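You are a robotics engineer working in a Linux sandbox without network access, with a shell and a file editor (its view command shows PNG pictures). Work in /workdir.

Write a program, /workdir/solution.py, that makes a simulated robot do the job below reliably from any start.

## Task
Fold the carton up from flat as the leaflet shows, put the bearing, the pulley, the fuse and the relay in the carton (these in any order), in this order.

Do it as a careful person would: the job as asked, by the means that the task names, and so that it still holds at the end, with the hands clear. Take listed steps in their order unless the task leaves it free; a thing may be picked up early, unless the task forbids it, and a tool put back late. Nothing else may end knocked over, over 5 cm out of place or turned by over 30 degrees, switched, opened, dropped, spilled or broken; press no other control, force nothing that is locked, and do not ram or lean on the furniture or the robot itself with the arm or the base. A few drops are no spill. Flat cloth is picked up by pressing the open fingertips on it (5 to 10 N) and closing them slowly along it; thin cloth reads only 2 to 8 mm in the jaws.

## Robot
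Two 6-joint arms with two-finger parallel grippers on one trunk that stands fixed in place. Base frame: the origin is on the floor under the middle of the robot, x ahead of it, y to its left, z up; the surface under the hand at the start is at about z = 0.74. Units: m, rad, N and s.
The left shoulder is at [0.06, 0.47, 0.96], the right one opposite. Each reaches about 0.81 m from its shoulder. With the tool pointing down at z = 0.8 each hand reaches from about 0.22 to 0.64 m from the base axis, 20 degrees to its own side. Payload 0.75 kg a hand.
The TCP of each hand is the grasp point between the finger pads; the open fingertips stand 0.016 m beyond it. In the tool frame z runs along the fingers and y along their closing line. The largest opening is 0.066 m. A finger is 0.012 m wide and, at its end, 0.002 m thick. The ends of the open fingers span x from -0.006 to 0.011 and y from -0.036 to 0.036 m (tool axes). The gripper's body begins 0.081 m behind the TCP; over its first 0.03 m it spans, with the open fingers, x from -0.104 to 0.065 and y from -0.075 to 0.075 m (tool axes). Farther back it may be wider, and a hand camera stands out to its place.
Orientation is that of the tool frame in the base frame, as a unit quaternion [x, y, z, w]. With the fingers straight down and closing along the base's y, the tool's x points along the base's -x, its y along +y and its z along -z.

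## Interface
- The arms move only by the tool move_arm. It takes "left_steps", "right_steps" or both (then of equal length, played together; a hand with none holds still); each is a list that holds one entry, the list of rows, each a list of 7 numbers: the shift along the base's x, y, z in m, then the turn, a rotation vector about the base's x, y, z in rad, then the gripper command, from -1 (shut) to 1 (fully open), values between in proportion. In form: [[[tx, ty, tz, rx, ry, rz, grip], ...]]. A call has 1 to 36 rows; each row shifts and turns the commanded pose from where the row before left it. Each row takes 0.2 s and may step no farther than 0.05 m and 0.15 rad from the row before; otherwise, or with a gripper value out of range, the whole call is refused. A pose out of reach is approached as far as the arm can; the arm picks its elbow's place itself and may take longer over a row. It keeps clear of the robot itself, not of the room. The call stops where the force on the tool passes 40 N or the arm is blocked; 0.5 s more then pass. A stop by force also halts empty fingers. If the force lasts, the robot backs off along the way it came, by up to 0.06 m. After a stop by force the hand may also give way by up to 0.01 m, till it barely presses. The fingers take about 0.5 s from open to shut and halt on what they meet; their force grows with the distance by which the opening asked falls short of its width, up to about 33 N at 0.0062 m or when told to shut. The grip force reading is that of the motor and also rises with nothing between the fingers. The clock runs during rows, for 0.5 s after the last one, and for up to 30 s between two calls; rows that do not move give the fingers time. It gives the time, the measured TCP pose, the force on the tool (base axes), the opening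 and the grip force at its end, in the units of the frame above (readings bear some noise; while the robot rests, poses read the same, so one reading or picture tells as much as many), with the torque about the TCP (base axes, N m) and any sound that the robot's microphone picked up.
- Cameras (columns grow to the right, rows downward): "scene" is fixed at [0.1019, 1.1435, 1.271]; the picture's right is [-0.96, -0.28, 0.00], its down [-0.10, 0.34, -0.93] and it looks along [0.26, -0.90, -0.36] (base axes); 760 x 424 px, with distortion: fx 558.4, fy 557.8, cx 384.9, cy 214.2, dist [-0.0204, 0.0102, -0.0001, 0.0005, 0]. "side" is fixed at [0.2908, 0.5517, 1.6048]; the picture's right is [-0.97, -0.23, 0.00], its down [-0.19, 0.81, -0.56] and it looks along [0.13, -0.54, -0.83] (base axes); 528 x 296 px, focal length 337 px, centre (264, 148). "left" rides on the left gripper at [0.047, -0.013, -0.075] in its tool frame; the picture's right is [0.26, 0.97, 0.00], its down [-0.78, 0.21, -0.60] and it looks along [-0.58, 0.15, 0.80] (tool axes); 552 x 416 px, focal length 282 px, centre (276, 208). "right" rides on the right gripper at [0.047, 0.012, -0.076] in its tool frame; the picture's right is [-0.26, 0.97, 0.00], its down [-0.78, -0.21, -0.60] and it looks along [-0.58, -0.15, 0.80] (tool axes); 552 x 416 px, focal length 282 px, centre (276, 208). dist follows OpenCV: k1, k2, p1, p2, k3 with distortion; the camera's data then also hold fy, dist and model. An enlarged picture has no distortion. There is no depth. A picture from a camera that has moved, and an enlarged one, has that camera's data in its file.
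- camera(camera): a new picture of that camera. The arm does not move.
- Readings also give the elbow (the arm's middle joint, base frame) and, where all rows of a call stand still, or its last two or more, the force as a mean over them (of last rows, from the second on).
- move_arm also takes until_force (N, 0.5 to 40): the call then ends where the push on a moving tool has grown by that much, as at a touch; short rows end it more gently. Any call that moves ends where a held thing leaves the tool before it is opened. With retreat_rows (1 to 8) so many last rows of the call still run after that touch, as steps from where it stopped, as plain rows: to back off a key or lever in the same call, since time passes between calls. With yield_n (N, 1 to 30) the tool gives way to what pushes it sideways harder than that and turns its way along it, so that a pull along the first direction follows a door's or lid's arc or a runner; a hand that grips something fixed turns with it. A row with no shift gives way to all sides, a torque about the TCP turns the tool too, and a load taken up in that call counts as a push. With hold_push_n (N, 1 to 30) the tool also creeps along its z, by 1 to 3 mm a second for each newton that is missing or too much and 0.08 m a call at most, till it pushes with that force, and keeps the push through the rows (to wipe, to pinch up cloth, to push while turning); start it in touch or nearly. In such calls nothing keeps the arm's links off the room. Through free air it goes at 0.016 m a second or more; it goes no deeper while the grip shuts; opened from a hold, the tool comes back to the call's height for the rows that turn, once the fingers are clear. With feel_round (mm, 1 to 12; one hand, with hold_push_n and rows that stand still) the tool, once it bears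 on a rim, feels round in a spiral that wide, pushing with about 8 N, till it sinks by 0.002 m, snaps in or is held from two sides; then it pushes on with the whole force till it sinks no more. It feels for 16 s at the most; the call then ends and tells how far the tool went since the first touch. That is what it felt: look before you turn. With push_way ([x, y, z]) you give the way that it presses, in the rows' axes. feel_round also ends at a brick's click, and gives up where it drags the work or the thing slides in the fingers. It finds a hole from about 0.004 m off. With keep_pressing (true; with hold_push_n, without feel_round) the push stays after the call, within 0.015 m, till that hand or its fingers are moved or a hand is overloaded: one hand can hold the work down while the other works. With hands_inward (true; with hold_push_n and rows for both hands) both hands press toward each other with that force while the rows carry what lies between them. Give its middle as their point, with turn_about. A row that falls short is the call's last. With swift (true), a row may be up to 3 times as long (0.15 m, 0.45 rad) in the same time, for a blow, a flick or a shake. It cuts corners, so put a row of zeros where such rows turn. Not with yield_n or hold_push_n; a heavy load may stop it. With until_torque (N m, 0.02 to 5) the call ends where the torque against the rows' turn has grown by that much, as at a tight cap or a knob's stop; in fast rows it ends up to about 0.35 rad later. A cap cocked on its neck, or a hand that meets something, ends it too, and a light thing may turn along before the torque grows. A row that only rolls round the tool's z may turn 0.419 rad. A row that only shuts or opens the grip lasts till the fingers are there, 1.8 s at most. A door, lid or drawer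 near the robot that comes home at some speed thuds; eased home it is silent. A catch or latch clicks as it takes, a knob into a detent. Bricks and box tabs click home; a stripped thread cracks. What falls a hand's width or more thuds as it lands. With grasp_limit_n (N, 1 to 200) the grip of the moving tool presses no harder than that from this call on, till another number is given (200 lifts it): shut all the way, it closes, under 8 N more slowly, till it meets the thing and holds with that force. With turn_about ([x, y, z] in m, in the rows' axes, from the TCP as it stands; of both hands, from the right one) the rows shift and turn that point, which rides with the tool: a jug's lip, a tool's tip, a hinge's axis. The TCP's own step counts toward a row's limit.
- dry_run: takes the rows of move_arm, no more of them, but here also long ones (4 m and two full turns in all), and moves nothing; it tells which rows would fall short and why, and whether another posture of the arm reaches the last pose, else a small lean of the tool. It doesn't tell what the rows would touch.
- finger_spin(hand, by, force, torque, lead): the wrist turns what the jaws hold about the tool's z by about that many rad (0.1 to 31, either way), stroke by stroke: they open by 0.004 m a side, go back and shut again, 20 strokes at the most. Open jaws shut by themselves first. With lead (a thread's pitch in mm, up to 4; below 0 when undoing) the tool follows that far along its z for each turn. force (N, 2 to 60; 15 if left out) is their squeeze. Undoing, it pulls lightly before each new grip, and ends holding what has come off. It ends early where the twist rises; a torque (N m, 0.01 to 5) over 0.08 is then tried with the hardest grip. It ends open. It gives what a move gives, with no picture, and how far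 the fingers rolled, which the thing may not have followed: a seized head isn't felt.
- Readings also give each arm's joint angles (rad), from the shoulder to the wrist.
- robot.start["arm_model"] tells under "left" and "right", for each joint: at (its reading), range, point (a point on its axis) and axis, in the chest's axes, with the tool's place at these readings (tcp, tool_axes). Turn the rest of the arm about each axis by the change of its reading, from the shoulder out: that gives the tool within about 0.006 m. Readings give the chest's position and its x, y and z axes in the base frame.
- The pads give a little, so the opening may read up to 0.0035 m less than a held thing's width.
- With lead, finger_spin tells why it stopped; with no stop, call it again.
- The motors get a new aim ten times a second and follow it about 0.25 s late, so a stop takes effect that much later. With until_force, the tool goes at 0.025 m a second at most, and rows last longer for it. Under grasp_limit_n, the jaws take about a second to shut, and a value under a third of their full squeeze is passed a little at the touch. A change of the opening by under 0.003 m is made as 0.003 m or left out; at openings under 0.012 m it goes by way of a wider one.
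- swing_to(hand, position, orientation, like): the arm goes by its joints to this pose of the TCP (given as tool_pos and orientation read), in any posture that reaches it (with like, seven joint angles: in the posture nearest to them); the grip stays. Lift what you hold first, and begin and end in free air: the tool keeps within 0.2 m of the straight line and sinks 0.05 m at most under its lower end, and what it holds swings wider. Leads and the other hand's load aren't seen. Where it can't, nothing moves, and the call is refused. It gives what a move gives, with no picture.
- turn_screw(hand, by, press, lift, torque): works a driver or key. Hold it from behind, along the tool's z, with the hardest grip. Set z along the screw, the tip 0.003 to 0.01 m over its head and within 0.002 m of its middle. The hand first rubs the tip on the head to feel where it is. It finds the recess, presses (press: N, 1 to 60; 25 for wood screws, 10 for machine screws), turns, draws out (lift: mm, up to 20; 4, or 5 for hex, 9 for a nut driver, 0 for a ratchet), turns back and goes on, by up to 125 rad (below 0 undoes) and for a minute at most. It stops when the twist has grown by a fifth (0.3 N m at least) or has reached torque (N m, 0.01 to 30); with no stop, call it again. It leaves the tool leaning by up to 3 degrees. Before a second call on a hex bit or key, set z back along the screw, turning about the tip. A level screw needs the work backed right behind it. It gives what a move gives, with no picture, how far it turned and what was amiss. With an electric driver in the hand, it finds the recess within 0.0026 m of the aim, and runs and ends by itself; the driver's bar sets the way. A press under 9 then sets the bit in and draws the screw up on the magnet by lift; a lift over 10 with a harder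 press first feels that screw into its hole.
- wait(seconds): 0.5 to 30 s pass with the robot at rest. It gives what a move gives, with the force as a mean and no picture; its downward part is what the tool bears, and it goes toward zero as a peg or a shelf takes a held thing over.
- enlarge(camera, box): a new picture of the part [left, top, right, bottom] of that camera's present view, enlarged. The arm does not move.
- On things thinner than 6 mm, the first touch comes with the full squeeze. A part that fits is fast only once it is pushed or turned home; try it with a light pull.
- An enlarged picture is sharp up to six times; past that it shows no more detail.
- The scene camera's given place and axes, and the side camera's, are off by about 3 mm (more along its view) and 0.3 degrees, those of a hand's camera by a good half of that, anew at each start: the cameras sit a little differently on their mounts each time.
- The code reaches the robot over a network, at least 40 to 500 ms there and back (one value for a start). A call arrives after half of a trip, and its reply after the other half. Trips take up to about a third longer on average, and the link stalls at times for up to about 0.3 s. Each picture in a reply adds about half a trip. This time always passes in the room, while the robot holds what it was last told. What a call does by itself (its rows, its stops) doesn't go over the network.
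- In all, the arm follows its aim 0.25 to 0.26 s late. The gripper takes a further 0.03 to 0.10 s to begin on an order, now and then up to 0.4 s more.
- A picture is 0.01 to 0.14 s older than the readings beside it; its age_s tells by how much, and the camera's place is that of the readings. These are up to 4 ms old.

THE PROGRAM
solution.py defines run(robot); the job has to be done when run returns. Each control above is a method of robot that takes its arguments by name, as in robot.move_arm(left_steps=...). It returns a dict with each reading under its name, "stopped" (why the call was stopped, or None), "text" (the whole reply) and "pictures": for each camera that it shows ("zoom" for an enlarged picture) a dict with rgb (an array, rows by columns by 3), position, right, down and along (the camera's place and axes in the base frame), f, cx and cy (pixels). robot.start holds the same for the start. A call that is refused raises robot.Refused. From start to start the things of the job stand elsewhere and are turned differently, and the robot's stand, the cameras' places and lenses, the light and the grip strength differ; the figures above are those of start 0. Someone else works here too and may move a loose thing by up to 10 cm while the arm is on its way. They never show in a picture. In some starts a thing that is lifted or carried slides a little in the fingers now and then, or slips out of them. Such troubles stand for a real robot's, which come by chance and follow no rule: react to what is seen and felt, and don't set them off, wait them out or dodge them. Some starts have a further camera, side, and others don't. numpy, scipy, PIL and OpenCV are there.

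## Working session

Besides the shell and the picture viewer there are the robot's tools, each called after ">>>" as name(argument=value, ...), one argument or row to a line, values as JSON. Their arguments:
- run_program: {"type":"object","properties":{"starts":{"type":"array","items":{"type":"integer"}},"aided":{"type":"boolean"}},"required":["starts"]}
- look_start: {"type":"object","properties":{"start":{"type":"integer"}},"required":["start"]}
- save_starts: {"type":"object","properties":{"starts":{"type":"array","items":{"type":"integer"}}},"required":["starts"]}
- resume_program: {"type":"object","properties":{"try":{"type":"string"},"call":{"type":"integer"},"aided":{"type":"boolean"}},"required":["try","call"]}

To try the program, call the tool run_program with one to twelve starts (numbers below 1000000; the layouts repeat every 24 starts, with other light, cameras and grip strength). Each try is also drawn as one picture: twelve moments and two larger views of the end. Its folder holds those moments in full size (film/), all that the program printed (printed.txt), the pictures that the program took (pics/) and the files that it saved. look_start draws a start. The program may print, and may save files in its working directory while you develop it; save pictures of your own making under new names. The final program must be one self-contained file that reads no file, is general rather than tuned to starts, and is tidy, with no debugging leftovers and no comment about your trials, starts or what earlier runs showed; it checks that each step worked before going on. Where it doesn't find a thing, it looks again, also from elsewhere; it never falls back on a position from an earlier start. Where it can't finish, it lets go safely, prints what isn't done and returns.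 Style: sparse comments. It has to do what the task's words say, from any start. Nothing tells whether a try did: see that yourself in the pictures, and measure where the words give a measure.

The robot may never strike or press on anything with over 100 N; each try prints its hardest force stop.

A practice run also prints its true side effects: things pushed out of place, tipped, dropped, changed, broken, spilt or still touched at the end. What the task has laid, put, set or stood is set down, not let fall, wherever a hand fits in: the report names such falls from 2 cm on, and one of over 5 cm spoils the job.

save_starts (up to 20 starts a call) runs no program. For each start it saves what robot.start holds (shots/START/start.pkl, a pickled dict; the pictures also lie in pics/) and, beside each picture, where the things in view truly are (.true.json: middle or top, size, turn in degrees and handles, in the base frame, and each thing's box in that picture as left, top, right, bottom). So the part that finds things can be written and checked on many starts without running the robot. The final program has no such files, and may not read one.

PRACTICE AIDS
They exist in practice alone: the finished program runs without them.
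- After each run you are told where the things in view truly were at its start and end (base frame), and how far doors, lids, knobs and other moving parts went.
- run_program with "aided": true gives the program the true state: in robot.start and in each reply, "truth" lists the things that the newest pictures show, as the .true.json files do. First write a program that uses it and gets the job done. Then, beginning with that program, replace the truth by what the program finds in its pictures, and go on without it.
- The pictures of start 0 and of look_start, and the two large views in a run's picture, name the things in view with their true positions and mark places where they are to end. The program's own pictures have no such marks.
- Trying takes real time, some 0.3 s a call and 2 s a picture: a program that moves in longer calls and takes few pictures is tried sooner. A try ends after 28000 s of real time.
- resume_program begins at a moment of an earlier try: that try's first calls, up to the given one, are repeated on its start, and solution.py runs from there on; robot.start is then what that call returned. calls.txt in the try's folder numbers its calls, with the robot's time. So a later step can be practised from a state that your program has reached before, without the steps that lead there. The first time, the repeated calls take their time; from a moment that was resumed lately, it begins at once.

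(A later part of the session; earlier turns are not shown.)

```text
Trying to put the bearing in the carton: stopped in row 6 (left hand): the held thing left the tool.
The carton is folded and holds all four parts.

start 195: the program ran to its end; ended at 817 s after 423 calls; force stops 0; side effects: none; picture: runs/091_start195/film.png
truly, at the start (base frame, m): carton middle [0.465, -0.056, 0.741], turned -58.0 degrees; bearing middle [0.39, 0.422, 0.75], turned -73.0 degrees; carton inside top [0.468, -0.054, 0.743], turned -58.0 degrees; pulley middle [0.404, 0.302, 0.755], turned 175.0 degrees; fuse middle [0.515, -0.346, 0.754], turned -17.0 degrees; relay middle [0.548, -0.439, 0.756], turned -1.0 degrees; carton left wall top middle [0.368, 0.095, 0.741], turned to 0.0 degrees (shut 90.0, open 0.0); carton left inner wall middle [0.351, 0.122, 0.741], turned to 0.0 degrees (shut 90.0, open 0.0); carton left outer wall middle [0.385, 0.068, 0.741], turned to 0.0 degrees (shut 90.0, open 0.0); carton left front ear middle [0.296, 0.014, 0.741], turned to 0.0 degrees (shut 90.0, open 0.0); carton left back ear middle [0.472, 0.126, 0.741], turned to 0.0 degrees (shut 90.0, open 0.0); carton front wall middle [0.375, -0.113, 0.741], turned to 0.0 degrees (shut 90.0, open 0.0); carton back wall middle [0.554, 0.0, 0.741], turned to 0.0 degrees (shut 90.0, open 0.0); carton right front ear middle [0.457, -0.238, 0.741], turned to 0.0 degrees (shut 90.0, open 0.0); carton right outer wall middle [0.544, -0.181, 0.741], turned to 0.0 degrees (shut 90.0, open 0.0); carton right wall top middle [0.561, -0.208, 0.741], turned to 0.0 degrees (shut 90.0, open 0.0)
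truly, at the end (base frame, m): carton middle [0.397, 0.0, 0.741], turned -89.0 degrees; bearing middle [0.36, 0.055, 0.753], turned -70.0 degrees; carton inside top [0.401, 0.0, 0.743], turned -89.0 degrees; pulley middle [0.425, 0.055, 0.758], turned -179.0 degrees; fuse middle [0.398, -0.06, 0.757], turned 2.0 degrees; relay middle [0.405, -0.003, 0.759], turned 3.0 degrees; carton right wall top middle [0.399, -0.115, 0.799], turned to 92.5 degrees (shut 90.0, open 0.0); carton left wall top middle [0.394, 0.115, 0.799], turned to 91.6 degrees (shut 90.0, open 0.0); carton right outer wall middle [0.399, -0.119, 0.771], turned to 89.5 degrees (shut 90.0, open 0.0); carton left outer wall middle [0.394, 0.118, 0.771], turned to 89.5 degrees (shut 90.0, open 0.0); carton right inner wall middle [0.399, -0.112, 0.771], turned to 86.8 degrees (shut 90.0, open 0.0); carton left inner wall middle [0.394, 0.111, 0.771], turned to 87.6 degrees (shut 90.0, open 0.0); carton right back ear middle [0.441, -0.115, 0.77], turned to 89.6 degrees (shut 90.0, open 0.0); carton right front ear middle [0.357, -0.116, 0.77], turned to 89.6 degrees (shut 90.0, open 0.0); carton left back ear middle [0.436, 0.116, 0.77], turned to 89.6 degrees (shut 90.0, open 0.0); carton left front ear middle [0.352, 0.114, 0.77], turned to 89.6 degrees (shut 90.0, open 0.0)
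truly, parts that move: carton left wall top turns from 90 (shut) to 0 (open) degrees: 0 at the start, 0 to 98.7 on the way, 91.6 at the end; carton left inner wall turns from 90 (shut) to 0 (open) degrees: 0 at the start, -0.1 to 111.5 on the way, 87.6 at the end; carton left outer wall turns from 90 (shut) to 0 (open) degrees: 0 at the start, -0.2 to 90.5 on the way, 89.5 at the end; carton left front ear turns from 90 (shut) to 0 (open) degrees: 0 at the start, -75.2 to 159.8 on the way, 89.6 at the end; carton left back ear turns from 90 (shut) to 0 (open) degrees: 0 at the start, -66.9 to 163 on the way, 89.6 at the end; carton front wall turns from 90 (shut) to 0 (open) degrees: 0 at the start, 0 to 160.4 on the way, 89.3 at the end; carton back wall turns from 90 (shut) to 0 (open) degrees: 0 at the start, 0 to 159.3 on the way, 89.4 at the end; carton right front ear turns from 90 (shut) to 0 (open) degrees: 0 at the start, -75.2 to 161.1 on the way, 89.6 at the end
The carton is folded and holds all four parts.

start 196: the program ran to its end; ended at 743 s after 442 calls; force stops 1, the hardest at 40 N; side effects: none; picture: runs/091_start196/film.png
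truly, at the start (base frame, m): carton middle [0.412, -0.015, 0.741], turned -88.0 degrees; bearing middle [0.458, 0.274, 0.75], turned 107.0 degrees; carton inside top [0.416, -0.014, 0.743], turned -88.0 degrees; pulley middle [0.488, 0.381, 0.755], turned 166.0 degrees; fuse middle [0.283, -0.354, 0.754], turned 149.0 degrees; relay middle [0.627, -0.362, 0.756], turned 27.0 degrees; carton right outer wall middle [0.418, -0.162, 0.741], turned to 0.0 degrees (shut 90.0, open 0.0); carton right wall top middle [0.42, -0.194, 0.741], turned to 0.0 degrees (shut 90.0, open 0.0); carton right front ear middle [0.314, -0.168, 0.741], turned to 0.0 degrees (shut 90.0, open 0.0); carton right inner wall middle [0.421, -0.226, 0.741], turned to 0.0 degrees (shut 90.0, open 0.0); carton right back ear middle [0.523, -0.16, 0.741], turned to 0.0 degrees (shut 90.0, open 0.0); carton left front ear middle [0.302, 0.131, 0.741], turned to 0.0 degrees (shut 90.0, open 0.0); carton front wall middle [0.307, -0.019, 0.741], turned to 0.0 degrees (shut 90.0, open 0.0); carton left outer wall middle [0.407, 0.133, 0.741], turned to 0.0 degrees (shut 90.0, open 0.0); carton left wall top middle [0.405, 0.165, 0.741], turned to 0.0 degrees (shut 90.0, open 0.0); carton left inner wall middle [0.404, 0.197, 0.741], turned to 0.0 degrees (shut 90.0, open 0.0)
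truly, at the end (base frame, m): carton middle [0.388, 0.008, 0.741], turned -82.0 degrees; bearing middle [0.346, 0.061, 0.753], turned 121.0 degrees; carton inside top [0.392, 0.008, 0.743], turned -82.0 degrees; pulley middle [0.411, 0.068, 0.758], turned -175.0 degrees; fuse middle [0.397, -0.05, 0.757], turned -173.0 degrees; relay middle [0.398, 0.008, 0.759], turned 8.0 degrees; carton right wall top middle [0.404, -0.107, 0.799], turned to 92.5 degrees (shut 90.0, open 0.0); carton left wall top middle [0.372, 0.122, 0.799], turned to 91.4 degrees (shut 90.0, open 0.0); carton right outer wall middle [0.405, -0.11, 0.771], turned to 89.5 degrees (shut 90.0, open 0.0); carton left outer wall middle [0.372, 0.125, 0.771], turned to 89.5 degrees (shut 90.0, open 0.0); carton right inner wall middle [0.404, -0.103, 0.771], turned to 86.7 degrees (shut 90.0, open 0.0); carton right front ear middle [0.362, -0.112, 0.77], turned to 89.6 degrees (shut 90.0, open 0.0); carton left inner wall middle [0.373, 0.118, 0.771], turned to 87.9 degrees (shut 90.0, open 0.0); carton left back ear middle [0.414, 0.127, 0.77], turned to 89.6 degrees (shut 90.0, open 0.0); carton right back ear middle [0.446, -0.101, 0.77], turned to 89.6 degrees (shut 90.0, open 0.0); carton left front ear middle [0.331, 0.116, 0.77], turned to 89.6 degrees (shut 90.0, open 0.0)
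truly, parts that move: carton right outer wall turns from 90 (shut) to 0 (open) degrees: 0 at the start, -3 to 90.4 on the way, 89.5 at the end; carton right wall top turns from 90 (shut) to 0 (open) degrees: 0 at the start, 0 to 99.4 on the way, 92.5 at the end; carton right front ear turns from 90 (shut) to 0 (open) degrees: 0 at the start, -76.6 to 158.4 on the way, 89.6 at the end; carton right inner wall turns from 90 (shut) to 0 (open) degrees: 0 at the start, 0 to 110.4 on the way, 86.7 at the end; carton right back ear turns from 90 (shut) to 0 (open) degrees: 0 at the start, -70.6 to 165.8 on the way, 89.6 at the end; carton left front ear turns from 90 (shut) to 0 (open) degrees: 0 at the start, -76.6 to 161.7 on the way, 89.6 at the end; carton front wall turns from 90 (shut) to 0 (open) degrees: 0 at the start, -0.1 to 160.8 on the way, 89.4 at the end; carton left outer wall turns from 90 (shut) to 0 (open) degrees: 0 at the start, -0.1 to 90.5 on the way, 89.5 at the end
Trying to roll the left end over: stopped in row 3 (right hand): the force on the tool passed its limit at 40 N (the readings are from after the stop).
The carton is folded and holds all four parts.

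start 197: the program ran to its end; ended at 813 s after 462 calls; force stops 0; side effects: none; picture: runs/091_start197/film.png
truly, at the start (base frame, m): carton middle [0.46, 0.031, 0.741], turned -97.0 degrees; bearing middle [0.559, 0.384, 0.75], turned 68.0 degrees; carton inside top [0.464, 0.03, 0.743], turned -97.0 degrees; pulley middle [0.34, 0.299, 0.755], turned -3.0 degrees; fuse middle [0.496, -0.313, 0.754], turned -29.0 degrees; relay middle [0.734, -0.326, 0.756], turned 86.0 degrees; carton left front ear middle [0.376, 0.193, 0.741], turned to 0.0 degrees (shut 90.0, open 0.0); carton right front ear middle [0.337, -0.104, 0.741], turned to 0.0 degrees (shut 90.0, open 0.0); carton left outer wall middle [0.479, 0.177, 0.741], turned to 0.0 degrees (shut 90.0, open 0.0); carton left wall top middle [0.483, 0.209, 0.741], turned to 0.0 degrees (shut 90.0, open 0.0); carton left inner wall middle [0.487, 0.241, 0.741], turned to 0.0 degrees (shut 90.0, open 0.0); carton right outer wall middle [0.441, -0.115, 0.741], turned to 0.0 degrees (shut 90.0, open 0.0); carton right wall top middle [0.436, -0.147, 0.741], turned to 0.0 degrees (shut 90.0, open 0.0); carton front wall middle [0.355, 0.045, 0.741], turned to 0.0 degrees (shut 90.0, open 0.0); carton right inner wall middle [0.432, -0.179, 0.741], turned to 0.0 degrees (shut 90.0, open 0.0); carton left back ear middle [0.583, 0.166, 0.741], turned to 0.0 degrees (shut 90.0, open 0.0)
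truly, at the end (base frame, m): carton middle [0.394, -0.008, 0.741], turned -88.0 degrees; bearing middle [0.357, 0.049, 0.753], turned 77.0 degrees; carton inside top [0.398, -0.008, 0.743], turned -88.0 degrees; pulley middle [0.422, 0.048, 0.758], turned 9.0 degrees; fuse middle [0.392, -0.066, 0.757], turned 2.0 degrees; relay middle [0.401, -0.009, 0.759], turned 1.0 degrees; carton right wall top middle [0.398, -0.123, 0.799], turned to 92.2 degrees (shut 90.0, open 0.0); carton left wall top middle [0.39, 0.107, 0.799], turned to 91.9 degrees (shut 90.0, open 0.0); carton right outer wall middle [0.398, -0.126, 0.771], turned to 89.5 degrees (shut 90.0, open 0.0); carton left outer wall middle [0.39, 0.111, 0.771], turned to 89.5 degrees (shut 90.0, open 0.0); carton right inner wall middle [0.397, -0.119, 0.771], turned to 87.1 degrees (shut 90.0, open 0.0); carton right front ear middle [0.355, -0.124, 0.77], turned to 89.6 degrees (shut 90.0, open 0.0); carton left inner wall middle [0.39, 0.103, 0.771], turned to 87.4 degrees (shut 90.0, open 0.0); carton left back ear middle [0.432, 0.109, 0.77], turned to 89.6 degrees (shut 90.0, open 0.0); carton left front ear middle [0.348, 0.106, 0.77], turned to 89.6 degrees (shut 90.0, open 0.0); carton right back ear middle [0.44, -0.122, 0.77], turned to 89.6 degrees (shut 90.0, open 0.0)
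truly, parts that move: carton left front ear turns from 90 (shut) to 0 (open) degrees: 0 at the start, -75.4 to 163.2 on the way, 89.6 at the end; carton right front ear turns from 90 (shut) to 0 (open) degrees: 0 at the start, -75.4 to 162.6 on the way, 89.6 at the end; carton left outer wall turns from 90 (shut) to 0 (open) degrees: 0 at the start, -0.1 to 90.5 on the way, 89.5 at the end; carton left wall top turns from 90 (shut) to 0 (open) degrees: 0 at the start, 0 to 99.2 on the way, 91.9 at the end; carton left inner wall turns from 90 (shut) to 0 (open) degrees: 0 at the start, -0.1 to 112 on the way, 87.4 at the end; carton right outer wall turns from 90 (shut) to 0 (open) degrees: 0 at the start, -2.8 to 90.5 on the way, 89.5 at the end; carton right wall top turns from 90 (shut) to 0 (open) degrees: 0 at the start, 0 to 98.7 on the way, 92.2 at the end; carton front wall turns from 90 (shut) to 0 (open) degrees: 0 at the start, 0 to 160.4 on the way, 89.4 at the end
Trying to put the relay in the carton: stopped in row 6 (right hand): the held thing left the tool.
The carton is folded and holds all four parts.

start 198: the program ran to its end; ended at 762 s after 482 calls; force stops 0; side effects: none; picture: runs/091_start198/film.png
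truly, at the start (base frame, m): carton middle [0.473, 0.042, 0.741], turned -106.0 degrees; bearing middle [0.63, 0.309, 0.75], turned 70.0 degrees; carton inside top [0.477, 0.041, 0.743], turned -106.0 degrees; pulley middle [0.53, 0.348, 0.755], turned -167.0 degrees; fuse middle [0.344, -0.254, 0.754], turned -55.0 degrees; relay middle [0.432, -0.324, 0.756], turned 77.0 degrees; carton left front ear middle [0.413, 0.214, 0.741], turned to 0.0 degrees (shut 90.0, open 0.0); carton front wall middle [0.371, 0.071, 0.741], turned to 0.0 degrees (shut 90.0, open 0.0); carton right front ear middle [0.332, -0.074, 0.741], turned to 0.0 degrees (shut 90.0, open 0.0); carton right inner wall middle [0.415, -0.162, 0.741], turned to 0.0 degrees (shut 90.0, open 0.0); carton left outer wall middle [0.513, 0.184, 0.741], turned to 0.0 degrees (shut 90.0, open 0.0); carton right wall top middle [0.424, -0.131, 0.741], turned to 0.0 degrees (shut 90.0, open 0.0); carton left wall top middle [0.522, 0.215, 0.741], turned to 0.0 degrees (shut 90.0, open 0.0); carton right outer wall middle [0.433, -0.1, 0.741], turned to 0.0 degrees (shut 90.0, open 0.0); carton left inner wall middle [0.531, 0.246, 0.741], turned to 0.0 degrees (shut 90.0, open 0.0); carton right back ear middle [0.533, -0.13, 0.741], turned to 0.0 degrees (shut 90.0, open 0.0)
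truly, at the end (base frame, m): carton middle [0.385, 0.003, 0.741], turned -86.0 degrees; bearing middle [0.344, 0.055, 0.753], turned 89.0 degrees; carton inside top [0.389, 0.003, 0.743], turned -86.0 degrees; pulley middle [0.409, 0.059, 0.758], turned -160.0 degrees; fuse middle [0.38, -0.059, 0.757], turned 4.0 degrees; relay middle [0.392, 0.0, 0.759], turned 3.0 degrees; carton right wall top middle [0.392, -0.112, 0.799], turned to 92.5 degrees (shut 90.0, open 0.0); carton left wall top middle [0.377, 0.118, 0.799], turned to 91.8 degrees (shut 90.0, open 0.0); carton right outer wall middle [0.393, -0.116, 0.771], turned to 89.5 degrees (shut 90.0, open 0.0); carton left outer wall middle [0.377, 0.121, 0.771], turned to 89.5 degrees (shut 90.0, open 0.0); carton right inner wall middle [0.392, -0.108, 0.771], turned to 86.8 degrees (shut 90.0, open 0.0); carton right front ear middle [0.35, -0.115, 0.77], turned to 89.6 degrees (shut 90.0, open 0.0); carton left inner wall middle [0.377, 0.114, 0.771], turned to 87.5 degrees (shut 90.0, open 0.0); carton left back ear middle [0.419, 0.12, 0.77], turned to 89.6 degrees (shut 90.0, open 0.0); carton left front ear middle [0.335, 0.115, 0.77], turned to 89.6 degrees (shut 90.0, open 0.0); carton front wall middle [0.308, -0.003, 0.771], turned to 89.3 degrees (shut 90.0, open 0.0)
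truly, parts that move: carton left front ear turns from 90 (shut) to 0 (open) degrees: 0 at the start, -72.6 to 162.6 on the way, 89.6 at the end; carton front wall turns from 90 (shut) to 0 (open) degrees: 0 at the start, 0 to 159.6 on the way, 89.3 at the end; carton right front ear turns from 90 (shut) to 0 (open) degrees: 0 at the start, -72.6 to 162 on the way, 89.6 at the end; carton right inner wall turns from 90 (shut) to 0 (open) degrees: 0 at the start, 0 to 110.3 on the way, 86.8 at the end; carton left outer wall turns from 90 (shut) to 0 (open) degrees: 0 at the start, -0.1 to 90.5 on the way, 89.5 at the end; carton right wall top turns from 90 (shut) to 0 (open) degrees: 0 at the start, -0.2 to 99.8 on the way, 92.5 at the end; carton left wall top turns from 90 (shut) to 0 (open) degrees: 0 at the start, -0.4 to 99.4 on the way, 91.8 at the end; carton right outer wall turns from 90 (shut) to 0 (open) degrees: 0 at the start, -2.6 to 90.5 on the way, 89.5 at the end
The carton is folded and holds all four parts.

start 199: the program ran to its end; ended at 856 s after 527 calls; force stops 1, the hardest at 40 N; side effects: none; picture: runs/091_start199/film.png
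truly, at the start (base frame, m): carton middle [0.424, -0.059, 0.741], turned 86.0 degrees; bearing middle [0.265, 0.394, 0.75], turned -20.0 degrees; carton inside top [0.42, -0.058, 0.743], turned 86.0 degrees; pulley middle [0.443, 0.343, 0.755], turned -75.0 degrees; fuse middle [0.557, -0.304, 0.754], turned -150.0 degrees; relay middle [0.277, -0.263, 0.756], turned -42.0 degrees; carton left outer wall middle [0.413, -0.206, 0.741], turned to 0.0 degrees (shut 90.0, open 0.0); carton left back ear middle [0.309, -0.2, 0.741], turned to 0.0 degrees (shut 90.0, open 0.0); carton left wall top middle [0.411, -0.238, 0.741], turned to 0.0 degrees (shut 90.0, open 0.0); carton left inner wall middle [0.409, -0.27, 0.741], turned to 0.0 degrees (shut 90.0, open 0.0); carton right back ear middle [0.331, 0.098, 0.741], turned to 0.0 degrees (shut 90.0, open 0.0); carton right outer wall middle [0.435, 0.088, 0.741], turned to 0.0 degrees (shut 90.0, open 0.0); carton right wall top middle [0.438, 0.121, 0.741], turned to 0.0 degrees (shut 90.0, open 0.0); carton back wall middle [0.319, -0.051, 0.741], turned to 0.0 degrees (shut 90.0, open 0.0); carton left front ear middle [0.517, -0.215, 0.741], turned to 0.0 degrees (shut 90.0, open 0.0); carton right inner wall middle [0.44, 0.152, 0.741], turned to 0.0 degrees (shut 90.0, open 0.0)
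truly, at the end (base frame, m): carton middle [0.357, -0.135, 0.741], turned 124.0 degrees; bearing middle [0.265, 0.394, 0.75], turned -20.0 degrees; carton inside top [0.353, -0.138, 0.743], turned 124.0 degrees; pulley middle [0.44, 0.424, 0.755], turned -75.0 degrees; fuse middle [0.554, -0.43, 0.754], turned -150.0 degrees; relay middle [0.311, -0.432, 0.756], turned -41.0 degrees; carton left wall top middle [0.443, -0.264, 0.79], turned to 33.9 degrees (shut 90.0, open 0.0); carton left inner wall middle [0.428, -0.241, 0.802], turned to 77.6 degrees (shut 90.0, open 0.0); carton left back ear middle [0.387, -0.256, 0.77], turned to 87.1 degrees (shut 90.0, open 0.0); carton left outer wall middle [0.433, -0.249, 0.764], turned to 51.4 degrees (shut 90.0, open 0.0); carton left front ear middle [0.457, -0.209, 0.77], turned to 87.1 degrees (shut 90.0, open 0.0); carton back wall middle [0.293, -0.178, 0.771], turned to 89.3 degrees (shut 90.0, open 0.0); carton front wall middle [0.421, -0.093, 0.771], turned to 89.3 degrees (shut 90.0, open 0.0); carton right front ear middle [0.328, -0.016, 0.77], turned to 89.6 degrees (shut 90.0, open 0.0); carton right wall top middle [0.293, -0.04, 0.799], turned to 90.5 degrees (shut 90.0, open 0.0); carton right outer wall middle [0.291, -0.037, 0.771], turned to 89.5 degrees (shut 90.0, open 0.0)
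truly, parts that move: carton left outer wall turns from 90 (shut) to 0 (open) degrees: 0 at the start, -2.4 to 90.6 on the way, 51.4 at the end; carton left back ear turns from 90 (shut) to 0 (open) degrees: 0 at the start, -75 to 162.3 on the way, 87.1 at the end; carton left wall top turns from 90 (shut) to 0 (open) degrees: 0 at the start, -0.7 to 60.8 on the way, 33.9 at the end; carton left inner wall turns from 90 (shut) to 0 (open) degrees: 0 at the start, -0.1 to 134 on the way, 77.6 at the end; carton right back ear turns from 90 (shut) to 0 (open) degrees: 0 at the start, -75 to 162.1 on the way, 89.6 at the end; carton right outer wall turns from 90 (shut) to 0 (open) degrees: 0 at the start, -0.1 to 90.8 on the way, 89.5 at the end; carton right wall top turns from 90 (shut) to 0 (open) degrees: 0 at the start, -0.1 to 98.5 on the way, 90.5 at the end; carton back wall turns from 90 (shut) to 0 (open) degrees: 0 at the start, 0 to 160.3 on the way, 89.3 at the end
Trying to roll the left end over: stopped in row 2 (right hand): the force on the tool passed its limit at 40 N (the readings are from after the stop).
Trying to roll the right end over: the end sprang open.
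Trying to roll the right end over: the end sprang open.
Trying to roll the right end over: the end sprang open.
Trying to roll the right end over: the end sprang open.
Trying to roll the right end over: the end sprang open.
Not done: roll the right end over; put the bearing in the carton; put the pulley in the carton; put the relay in the carton; put the fuse in the carton.

start 200: the program ran to its end; ended at 765 s after 457 calls; force stops 0; side effects: none; picture: runs/091_start200/film.png
truly, at the start (base frame, m): carton middle [0.444, 0.073, 0.741], turned 90.0 degrees; bearing middle [0.476, 0.395, 0.75], turned 97.0 degrees; carton inside top [0.44, 0.073, 0.743], turned 90.0 degrees; pulley middle [0.643, 0.161, 0.755], turned -118.0 degrees; fuse middle [0.393, -0.399, 0.754], turned -10.0 degrees; relay middle [0.546, -0.268, 0.756], turned -18.0 degrees; carton left back ear middle [0.341, -0.077, 0.741], turned to 0.0 degrees (shut 90.0, open 0.0); carton back wall middle [0.338, 0.072, 0.741], turned to 0.0 degrees (shut 90.0, open 0.0); carton right back ear middle [0.339, 0.222, 0.741], turned to 0.0 degrees (shut 90.0, open 0.0); carton left wall top middle [0.445, -0.107, 0.741], turned to 0.0 degrees (shut 90.0, open 0.0); carton left outer wall middle [0.445, -0.074, 0.741], turned to 0.0 degrees (shut 90.0, open 0.0); carton left inner wall middle [0.446, -0.138, 0.741], turned to 0.0 degrees (shut 90.0, open 0.0); carton right outer wall middle [0.443, 0.221, 0.741], turned to 0.0 degrees (shut 90.0, open 0.0); carton right wall top middle [0.443, 0.253, 0.741], turned to 0.0 degrees (shut 90.0, open 0.0); carton right inner wall middle [0.442, 0.285, 0.741], turned to 0.0 degrees (shut 90.0, open 0.0); carton left front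 ear middle [0.549, -0.075, 0.741], turned to 0.0 degrees (shut 90.0, open 0.0)
truly, at the end (base frame, m): carton middle [0.408, 0.007, 0.741], turned 92.0 degrees; bearing middle [0.372, 0.062, 0.753], turned 108.0 degrees; carton inside top [0.404, 0.007, 0.743], turned 92.0 degrees; pulley middle [0.435, 0.062, 0.758], turned -111.0 degrees; fuse middle [0.404, -0.055, 0.757], turned 1.0 degrees; relay middle [0.412, 0.003, 0.759], turned 2.0 degrees; carton left wall top middle [0.411, -0.108, 0.799], turned to 92.3 degrees (shut 90.0, open 0.0); carton right wall top middle [0.404, 0.122, 0.799], turned to 92.1 degrees (shut 90.0, open 0.0); carton left outer wall middle [0.411, -0.111, 0.771], turned to 89.5 degrees (shut 90.0, open 0.0); carton right outer wall middle [0.404, 0.126, 0.771], turned to 89.5 degrees (shut 90.0, open 0.0); carton left inner wall middle [0.411, -0.104, 0.771], turned to 87.0 degrees (shut 90.0, open 0.0); carton right inner wall middle [0.404, 0.119, 0.771], turned to 87.1 degrees (shut 90.0, open 0.0); carton left back ear middle [0.369, -0.109, 0.77], turned to 89.6 degrees (shut 90.0, open 0.0); carton right front ear middle [0.446, 0.124, 0.77], turned to 89.6 degrees (shut 90.0, open 0.0); carton right back ear middle [0.362, 0.121, 0.77], turned to 89.6 degrees (shut 90.0, open 0.0); carton left front ear middle [0.453, -0.107, 0.77], turned to 89.6 degrees (shut 90.0, open 0.0)
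truly, parts that move: carton left back ear turns from 90 (shut) to 0 (open) degrees: 0 at the start, -75.4 to 160.2 on the way, 89.6 at the end; carton back wall turns from 90 (shut) to 0 (open) degrees: 0 at the start, 0 to 160.4 on the way, 89.3 at the end; carton right back ear turns from 90 (shut) to 0 (open) degrees: 0 at the start, -75.4 to 160.4 on the way, 89.6 at the end; carton left wall top turns from 90 (shut) to 0 (open) degrees: 0 at the start, 0 to 98.6 on the way, 92.3 at the end; carton left outer wall turns from 90 (shut) to 0 (open) degrees: 0 at the start, -2.7 to 90.5 on the way, 89.5 at the end; carton left inner wall turns from 90 (shut) to 0 (open) degrees: 0 at the start, 0 to 111.3 on the way, 87 at the end; carton right outer wall turns from 90 (shut) to 0 (open) degrees: 0 at the start, -0.1 to 90.5 on the way, 89.5 at the end; carton right wall top turns from 90 (shut) to 0 (open) degrees: 0 at the start, 0 to 99.4 on the way, 92.1 at the end
The carton is folded and holds all four parts.

start 201: the program ran to its end; ended at 706 s after 425 calls; force stops 1, the hardest at 40 N; side effects: none; picture: runs/091_start201/film.png
truly, at the start (base frame, m): carton middle [0.457, 0.055, 0.741], turned 105.0 degrees; bearing middle [0.325, 0.465, 0.75], turned 128.0 degrees; carton inside top [0.453, 0.054, 0.743], turned 105.0 degrees; pulley middle [0.44, 0.418, 0.755], turned 60.0 degrees; fuse middle [0.346, -0.43, 0.754], turned -28.0 degrees; relay middle [0.585, -0.326, 0.756], turned -21.0 degrees; carton left back ear middle [0.395, -0.117, 0.741], turned to 0.0 degrees (shut 90.0, open 0.0); carton right back ear middle [0.317, 0.172, 0.741], turned to 0.0 degrees (shut 90.0, open 0.0); carton right outer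 wall middle [0.418, 0.197, 0.741], turned to 0.0 degrees (shut 90.0, open 0.0); carton back wall middle [0.354, 0.027, 0.741], turned to 0.0 degrees (shut 90.0, open 0.0); carton right wall top middle [0.41, 0.228, 0.741], turned to 0.0 degrees (shut 90.0, open 0.0); carton right inner wall middle [0.402, 0.259, 0.741], turned to 0.0 degrees (shut 90.0, open 0.0); carton left outer wall middle [0.495, -0.088, 0.741], turned to 0.0 degrees (shut 90.0, open 0.0); carton left wall top middle [0.503, -0.119, 0.741], turned to 0.0 degrees (shut 90.0, open 0.0); carton left inner wall middle [0.511, -0.15, 0.741], turned to 0.0 degrees (shut 90.0, open 0.0); carton right front ear middle [0.519, 0.226, 0.741], turned to 0.0 degrees (shut 90.0, open 0.0)
truly, at the end (base frame, m): carton middle [0.403, -0.004, 0.741], turned 93.0 degrees; bearing middle [0.359, 0.05, 0.753], turned 136.0 degrees; carton inside top [0.399, -0.005, 0.743], turned 93.0 degrees; pulley middle [0.427, 0.053, 0.758], turned 73.0 degrees; fuse middle [0.394, -0.063, 0.757], turned 4.0 degrees; relay middle [0.402, -0.007, 0.759], turned 2.0 degrees; carton right wall top middle [0.397, 0.111, 0.799], turned to 92.1 degrees (shut 90.0, open 0.0); carton left wall top middle [0.409, -0.119, 0.799], turned to 92.5 degrees (shut 90.0, open 0.0); carton right outer wall middle [0.397, 0.114, 0.771], turned to 89.5 degrees (shut 90.0, open 0.0); carton left outer wall middle [0.409, -0.123, 0.771], turned to 89.5 degrees (shut 90.0, open 0.0); carton right inner wall middle [0.397, 0.107, 0.771], turned to 87.2 degrees (shut 90.0, open 0.0); carton right front ear middle [0.439, 0.113, 0.77], turned to 89.6 degrees (shut 90.0, open 0.0); carton left inner wall middle [0.408, -0.116, 0.771], turned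 to 86.8 degrees (shut 90.0, open 0.0); carton right back ear middle [0.355, 0.108, 0.77], turned to 89.6 degrees (shut 90.0, open 0.0); carton left back ear middle [0.367, -0.121, 0.77], turned to 89.6 degrees (shut 90.0, open 0.0); carton left front ear middle [0.451, -0.117, 0.77], turned to 89.6 degrees (shut 90.0, open 0.0)
truly, parts that move: carton left back ear turns from 90 (shut) to 0 (open) degrees: 0 at the start, -74.2 to 162.2 on the way, 89.6 at the end; carton right back ear turns from 90 (shut) to 0 (open) degrees: 0 at the start, -74.2 to 166.4 on the way, 89.6 at the end; carton right outer wall turns from 90 (shut) to 0 (open) degrees: 0 at the start, -0.1 to 90.4 on the way, 89.5 at the end; carton back wall turns from 90 (shut) to 0 (open) degrees: 0 at the start, 0 to 160.1 on the way, 89.3 at the end; carton right wall top turns from 90 (shut) to 0 (open) degrees: 0 at the start, 0 to 99.2 on the way, 92.1 at the end; carton right inner wall turns from 90 (shut) to 0 (open) degrees: 0 at the start, -0.1 to 112.1 on the way, 87.2 at the end; carton left outer wall turns from 90 (shut) to 0 (open) degrees: 0 at the start, -2.3 to 90.5 on the way, 89.5 at the end; carton left wall top turns from 90 (shut) to 0 (open) degrees: 0 at the start, 0 to 99.8 on the way, 92.5 at the end
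Trying to raise the front wall: stopped in row 2 (right hand): the force on the tool passed its limit at 40 N (the readings are from after the stop).
Trying to put the fuse in the carton: the jaws missed the fuse.
The carton is folded and holds all four parts.

start 202: the program ran to its end; ended at 806 s after 472 calls; force stops 0; side effects: none; picture: runs/091_start202/film.png
truly, at the start (base frame, m): carton middle [0.411, -0.012, 0.741], turned -109.0 degrees; bearing middle [0.311, 0.418, 0.75], turned -43.0 degrees; carton inside top [0.414, -0.013, 0.743], turned -109.0 degrees; pulley middle [0.347, 0.306, 0.755], turned -117.0 degrees; fuse middle [0.392, -0.296, 0.754], turned -19.0 degrees; relay middle [0.589, -0.386, 0.756], turned 122.0 degrees; carton left front ear middle [0.36, 0.163, 0.741], turned to 0.0 degrees (shut 90.0, open 0.0); carton left outer wall middle [0.458, 0.127, 0.741], turned to 0.0 degrees (shut 90.0, open 0.0); carton left wall top middle [0.469, 0.158, 0.741], turned to 0.0 degrees (shut 90.0, open 0.0); carton left inner wall middle [0.479, 0.188, 0.741], turned to 0.0 degrees (shut 90.0, open 0.0); carton front wall middle [0.311, 0.022, 0.741], turned to 0.0 degrees (shut 90.0, open 0.0); carton left back ear middle [0.558, 0.096, 0.741], turned to 0.0 degrees (shut 90.0, open 0.0); carton right front ear middle [0.264, -0.12, 0.741], turned to 0.0 degrees (shut 90.0, open 0.0); carton back wall middle [0.511, -0.046, 0.741], turned to 0.0 degrees (shut 90.0, open 0.0); carton right outer wall middle [0.363, -0.152, 0.741], turned to 0.0 degrees (shut 90.0, open 0.0); carton right wall top middle [0.353, -0.182, 0.741], turned to 0.0 degrees (shut 90.0, open 0.0)
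truly, at the end (base frame, m): carton middle [0.396, 0.001, 0.741], turned -87.0 degrees; bearing middle [0.355, 0.054, 0.753], turned -27.0 degrees; carton inside top [0.4, 0.001, 0.743], turned -87.0 degrees; pulley middle [0.421, 0.058, 0.758], turned -103.0 degrees; fuse middle [0.392, -0.058, 0.757], turned 3.0 degrees; relay middle [0.384, -0.001, 0.759], turned -177.0 degrees; carton right wall top middle [0.403, -0.114, 0.799], turned to 92.6 degrees (shut 90.0, open 0.0); carton left wall top middle [0.39, 0.116, 0.799], turned to 91.4 degrees (shut 90.0, open 0.0); carton right outer wall middle [0.403, -0.118, 0.771], turned to 89.5 degrees (shut 90.0, open 0.0); carton left outer wall middle [0.389, 0.119, 0.771], turned to 89.5 degrees (shut 90.0, open 0.0); carton right inner wall middle [0.403, -0.11, 0.771], turned to 86.7 degrees (shut 90.0, open 0.0); carton right front ear middle [0.361, -0.117, 0.77], turned to 89.6 degrees (shut 90.0, open 0.0); carton left inner wall middle [0.39, 0.112, 0.771], turned to 87.9 degrees (shut 90.0, open 0.0); carton right back ear middle [0.445, -0.112, 0.77], turned to 89.6 degrees (shut 90.0, open 0.0); carton left back ear middle [0.432, 0.118, 0.77], turned to 89.6 degrees (shut 90.0, open 0.0); carton left front ear middle [0.347, 0.113, 0.77], turned to 89.6 degrees (shut 90.0, open 0.0)
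truly, parts that move: carton left front ear turns from 90 (shut) to 0 (open) degrees: 0 at the start, -71.6 to 164.9 on the way, 89.6 at the end; carton left outer wall turns from 90 (shut) to 0 (open) degrees: 0 at the start, -0.1 to 90.5 on the way, 89.5 at the end; carton left wall top turns from 90 (shut) to 0 (open) degrees: 0 at the start, -0.5 to 98 on the way, 91.4 at the end; carton left inner wall turns from 90 (shut) to 0 (open) degrees: 0 at the start, -0.4 to 112.1 on the way, 87.9 at the end; carton front wall turns from 90 (shut) to 0 (open) degrees: 0 at the start, 0 to 159.5 on the way, 89.3 at the end; carton left back ear turns from 90 (shut) to 0 (open) degrees: 0 at the start, -65.6 to 161.2 on the way, 89.6 at the end; carton right front ear turns from 90 (shut) to 0 (open) degrees: 0 at the start, -71.6 to 160.9 on the way, 89.6 at the end; carton back wall turns from 90 (shut) to 0 (open) degrees: 0 at the start, 0 to 159 on the way, 89.3 at the end
Trying to roll the left end over: the end slips off the finger.
The carton is folded and holds all four parts.

start 203: the program ran to its end; ended at 796 s after 484 calls; force stops 1, the hardest at 40 N; side effects: none; picture: runs/091_start203/film.png
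truly, at the start (base frame, m): carton middle [0.491, -0.047, 0.741], turned 97.0 degrees; bearing middle [0.455, 0.407, 0.75], turned 85.0 degrees; carton inside top [0.487, -0.048, 0.743], turned 97.0 degrees; pulley middle [0.501, 0.31, 0.755], turned 110.0 degrees; fuse middle [0.485, -0.372, 0.754], turned 13.0 degrees; relay middle [0.371, -0.32, 0.756], turned -169.0 degrees; carton left back ear middle [0.405, -0.208, 0.741], turned to 0.0 degrees (shut 90.0, open 0.0); carton back wall middle [0.386, -0.06, 0.741], turned to 0.0 degrees (shut 90.0, open 0.0); carton right back ear middle [0.37, 0.089, 0.741], turned to 0.0 degrees (shut 90.0, open 0.0); carton right inner wall middle [0.466, 0.163, 0.741], turned to 0.0 degrees (shut 90.0, open 0.0); carton right wall top middle [0.47, 0.131, 0.741], turned to 0.0 degrees (shut 90.0, open 0.0); carton left outer wall middle [0.509, -0.194, 0.741], turned to 0.0 degrees (shut 90.0, open 0.0); carton right outer wall middle [0.474, 0.099, 0.741], turned to 0.0 degrees (shut 90.0, open 0.0); carton left wall top middle [0.512, -0.226, 0.741], turned to 0.0 degrees (shut 90.0, open 0.0); carton left inner wall middle [0.516, -0.257, 0.741], turned to 0.0 degrees (shut 90.0, open 0.0); carton right front ear middle [0.577, 0.114, 0.741], turned to 0.0 degrees (shut 90.0, open 0.0)
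truly, at the end (base frame, m): carton middle [0.402, 0.005, 0.741], turned 94.0 degrees; bearing middle [0.361, 0.061, 0.753], turned 99.0 degrees; carton inside top [0.398, 0.005, 0.743], turned 94.0 degrees; pulley middle [0.429, 0.063, 0.758], turned 121.0 degrees; fuse middle [0.398, -0.055, 0.757], turned 4.0 degrees; relay middle [0.39, 0.005, 0.759], turned -177.0 degrees; carton left wall top middle [0.41, -0.11, 0.799], turned to 92.2 degrees (shut 90.0, open 0.0); carton right wall top middle [0.395, 0.12, 0.799], turned to 92.1 degrees (shut 90.0, open 0.0); carton left outer wall middle [0.411, -0.113, 0.771], turned to 89.5 degrees (shut 90.0, open 0.0); carton right outer wall middle [0.394, 0.124, 0.771], turned to 89.5 degrees (shut 90.0, open 0.0); carton left inner wall middle [0.41, -0.106, 0.771], turned to 87.1 degrees (shut 90.0, open 0.0); carton right inner wall middle [0.395, 0.116, 0.771], turned to 87.2 degrees (shut 90.0, open 0.0); carton left back ear middle [0.368, -0.112, 0.77], turned to 89.6 degrees (shut 90.0, open 0.0); carton right front ear middle [0.437, 0.123, 0.77], turned to 89.6 degrees (shut 90.0, open 0.0); carton left front ear middle [0.452, -0.107, 0.77], turned to 89.6 degrees (shut 90.0, open 0.0); carton right back ear middle [0.352, 0.117, 0.77], turned to 89.6 degrees (shut 90.0, open 0.0)
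truly, parts that move: carton left back ear turns from 90 (shut) to 0 (open) degrees: 0 at the start, -74.6 to 164.9 on the way, 89.6 at the end; carton back wall turns from 90 (shut) to 0 (open) degrees: 0 at the start, 0 to 160.2 on the way, 89.3 at the end; carton right back ear turns from 90 (shut) to 0 (open) degrees: 0 at the start, -74.6 to 160.8 on the way, 89.6 at the end; carton right inner wall turns from 90 (shut) to 0 (open) degrees: 0 at the start, -0.1 to 111.7 on the way, 87.2 at the end; carton right wall top turns from 90 (shut) to 0 (open) degrees: 0 at the start, 0 to 99.5 on the way, 92.1 at the end; carton left outer wall turns from 90 (shut) to 0 (open) degrees: 0 at the start, -2.6 to 90.4 on the way, 89.5 at the end; carton right outer wall turns from 90 (shut) to 0 (open) degrees: 0 at the start, -0.1 to 90.5 on the way, 89.5 at the end; carton left wall top turns from 90 (shut) to 0 (open) degrees: 0 at the start, -0.1 to 98.8 on the way, 92.2 at the end
Trying to raise the back wall: stopped in row 6 (right hand): the force on the tool passed its limit at 40 N (the readings are from after the stop).
Trying to put the relay in the carton: the jaws missed the relay.
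The carton is folded and holds all four parts.
```

View /workdir/runs/091_start199/film.png

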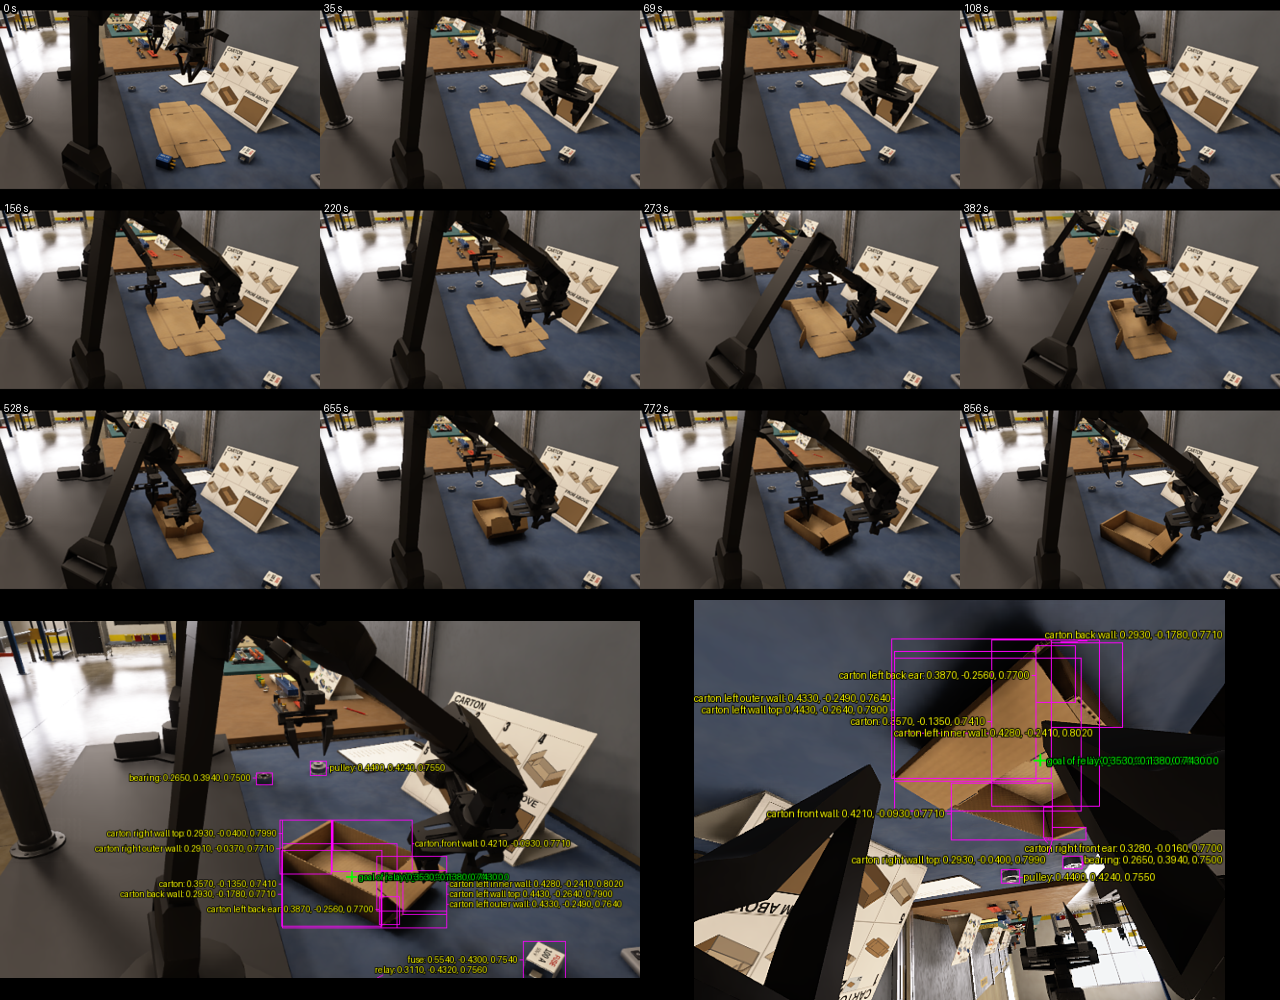

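```bash
cd /workdir; cat runs/091_start199/printed.txt; cut -c1-200 runs/091_start199/calls.txt | sed -n 255,420p; ls runs/091_start199/pics | tail -80 | tr '\n' ' '
```

```text
Trying to roll the left end over: stopped in row 2 (right hand): the force on the tool passed its limit at 40 N (the readings are from after the stop).
Trying to roll the right end over: the end sprang open.
Trying to roll the right end over: the end sprang open.
Trying to roll the right end over: the end sprang open.
Trying to roll the right end over: the end sprang open.
Trying to roll the right end over: the end sprang open.
Not done: roll the right end over; put the bearing in the carton; put the pulley in the carton; put the relay in the carton; put the fuse in the carton.
255 393.9 s move_arm
256 394.8 s move_arm
257 396.2 s move_arm
258 396.3 s camera
259 399.4 s move_arm
260 404.4 s move_arm
261 407.1 s move_arm
262 410.3 s move_arm
263 410.4 s camera
264 410.5 s camera
265 415.1 s move_arm
266 416.2 s move_arm
267 417.6 s move_arm
268 417.7 s camera
269 420.8 s move_arm
270 425.9 s move_arm
271 428.5 s move_arm
272 431.7 s move_arm
273 431.8 s camera
274 431.9 s camera
275 436.3 s move_arm
276 437.5 s move_arm
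277 438.3 s move_arm
278 439.7 s move_arm
279 439.8 s camera
280 445.0 s move_arm
281 446.2 s move_arm
282 447.2 s move_arm
283 449.4 s move_arm
284 450.8 s move_arm
285 452.6 s move_arm
286 454.4 s move_arm
287 455.8 s move_arm
288 460.0 s move_arm
289 460.1 s camera
290 465.6 s move_arm
291 467.8 s move_arm
292 469.4 s move_arm
293 470.8 s move_arm
294 472.2 s move_arm
295 474.2 s move_arm
296 478.2 s move_arm
297 478.3 s camera
298 481.3 s move_arm
299 482.7 s move_arm
300 483.9 s move_arm
301 486.7 s move_arm
302 488.1 s move_arm
303 489.3 s move_arm
304 494.2 s move_arm
305 497.6 s move_arm
306 499.1 s move_arm
307 501.0 s move_arm
308 502.0 s move_arm
309 503.0 s move_arm
310 503.9 s move_arm
311 505.4 s move_arm
312 509.6 s move_arm
313 511.0 s move_arm
314 513.8 s move_arm
315 515.2 s move_arm
316 515.3 s camera
317 515.5 s camera
318 519.9 s move_arm
319 521.1 s move_arm
320 522.5 s move_arm
321 522.6 s camera
322 526.6 s move_arm
323 528.0 s move_arm
324 529.2 s move_arm
325 532.1 s move_arm
326 533.5 s move_arm
327 534.7 s move_arm
328 539.5 s move_arm
329 542.9 s move_arm
330 544.3 s move_arm
331 545.7 s move_arm
332 546.7 s move_arm
333 547.7 s move_arm
334 550.0 s move_arm
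335 551.0 s move_arm
336 553.0 s move_arm
337 554.0 s move_arm
338 554.8 s move_arm
339 556.0 s move_arm
340 557.0 s move_arm
341 561.4 s move_arm
342 561.5 s camera
343 561.6 s camera
344 564.8 s move_arm
345 566.0 s move_arm
346 566.9 s move_arm
347 567.7 s move_arm
348 568.5 s move_arm
349 569.7 s move_arm
350 571.9 s move_arm
351 572.0 s camera
352 572.1 s camera
353 576.3 s move_arm
354 577.5 s move_arm
355 578.3 s move_arm
356 579.7 s move_arm
357 579.7 s camera
358 584.7 s move_arm
359 585.9 s move_arm
360 586.9 s move_arm
361 589.3 s move_arm
362 590.7 s move_arm
363 592.5 s move_arm
364 594.3 s move_arm
365 595.7 s move_arm
366 599.9 s move_arm
367 600.0 s camera
368 605.5 s move_arm
369 607.6 s move_arm
370 609.2 s move_arm
371 610.6 s move_arm
372 612.0 s move_arm
373 614.1 s move_arm
374 618.2 s move_arm
375 618.2 s camera
376 623.3 s move_arm
377 626.7 s move_arm
378 628.1 s move_arm
379 630.0 s move_arm
380 631.0 s move_arm
381 632.0 s move_arm
382 633.8 s move_arm
383 634.8 s move_arm
384 636.8 s move_arm
385 637.8 s move_arm
386 639.7 s move_arm
387 640.7 s move_arm
388 642.7 s move_arm
389 643.7 s move_arm
390 645.0 s move_arm
391 645.8 s move_arm
392 646.6 s move_arm
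393 647.4 s move_arm
394 648.2 s move_arm
395 649.4 s move_arm
396 650.6 s move_arm
397 655.2 s move_arm
398 655.3 s camera
399 655.4 s camera
400 657.9 s move_arm
401 659.3 s move_arm
402 660.8 s move_arm
403 660.9 s camera
404 661.1 s camera
405 665.4 s move_arm
406 666.6 s move_arm
407 667.4 s move_arm
408 668.8 s move_arm
409 668.9 s camera
410 674.3 s move_arm
411 677.8 s move_arm
412 679.2 s move_arm
413 680.6 s move_arm
414 681.6 s move_arm
415 683.5 s move_arm
416 684.5 s move_arm
417 685.3 s move_arm
418 687.6 s move_arm
419 688.6 s move_arm
420 690.6 s move_arm
308_right.json 308_right.png 314_left.json 314_left.png 315_right.json 315_right.png 320_left.json 320_left.png 331_left.json 331_left.png 340_left.json 340_left.png 360_left.json 360_left.png 361_right.json 361_right.png 365_left.json 365_left.png 388_left.json 388_left.png 389_right.json 389_right.png 397_left.json 397_left.png 398_right.json 398_right.png 403_right.json 403_right.png 414_right.json 414_right.png 423_right.json 423_right.png 447_left.json 447_left.png 448_right.json 448_right.png 452_left.json 452_left.png 453_right.json 453_right.png 458_right.json 458_right.png 484_left.json 484_left.png 485_right.json 485_right.png 489_left.json 489_left.png 490_right.json 490_right.png 495_right.json 495_right.png 498_right.json 498_right.png 515_left.json 515_left.png 516_right.json 516_right.png 520_left.json 520_left.png 521_right.json 521_right.png 527_right.json 527_right.png 529_right.json 529_right.png 546_left.json 546_left.png 547_right.json 547_right.png 552_left.json 552_left.png 553_right.json 553_right.png 558_right.json 558_right.png 575_left.json 575_left.png 576_right.json 576_right.png 
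```

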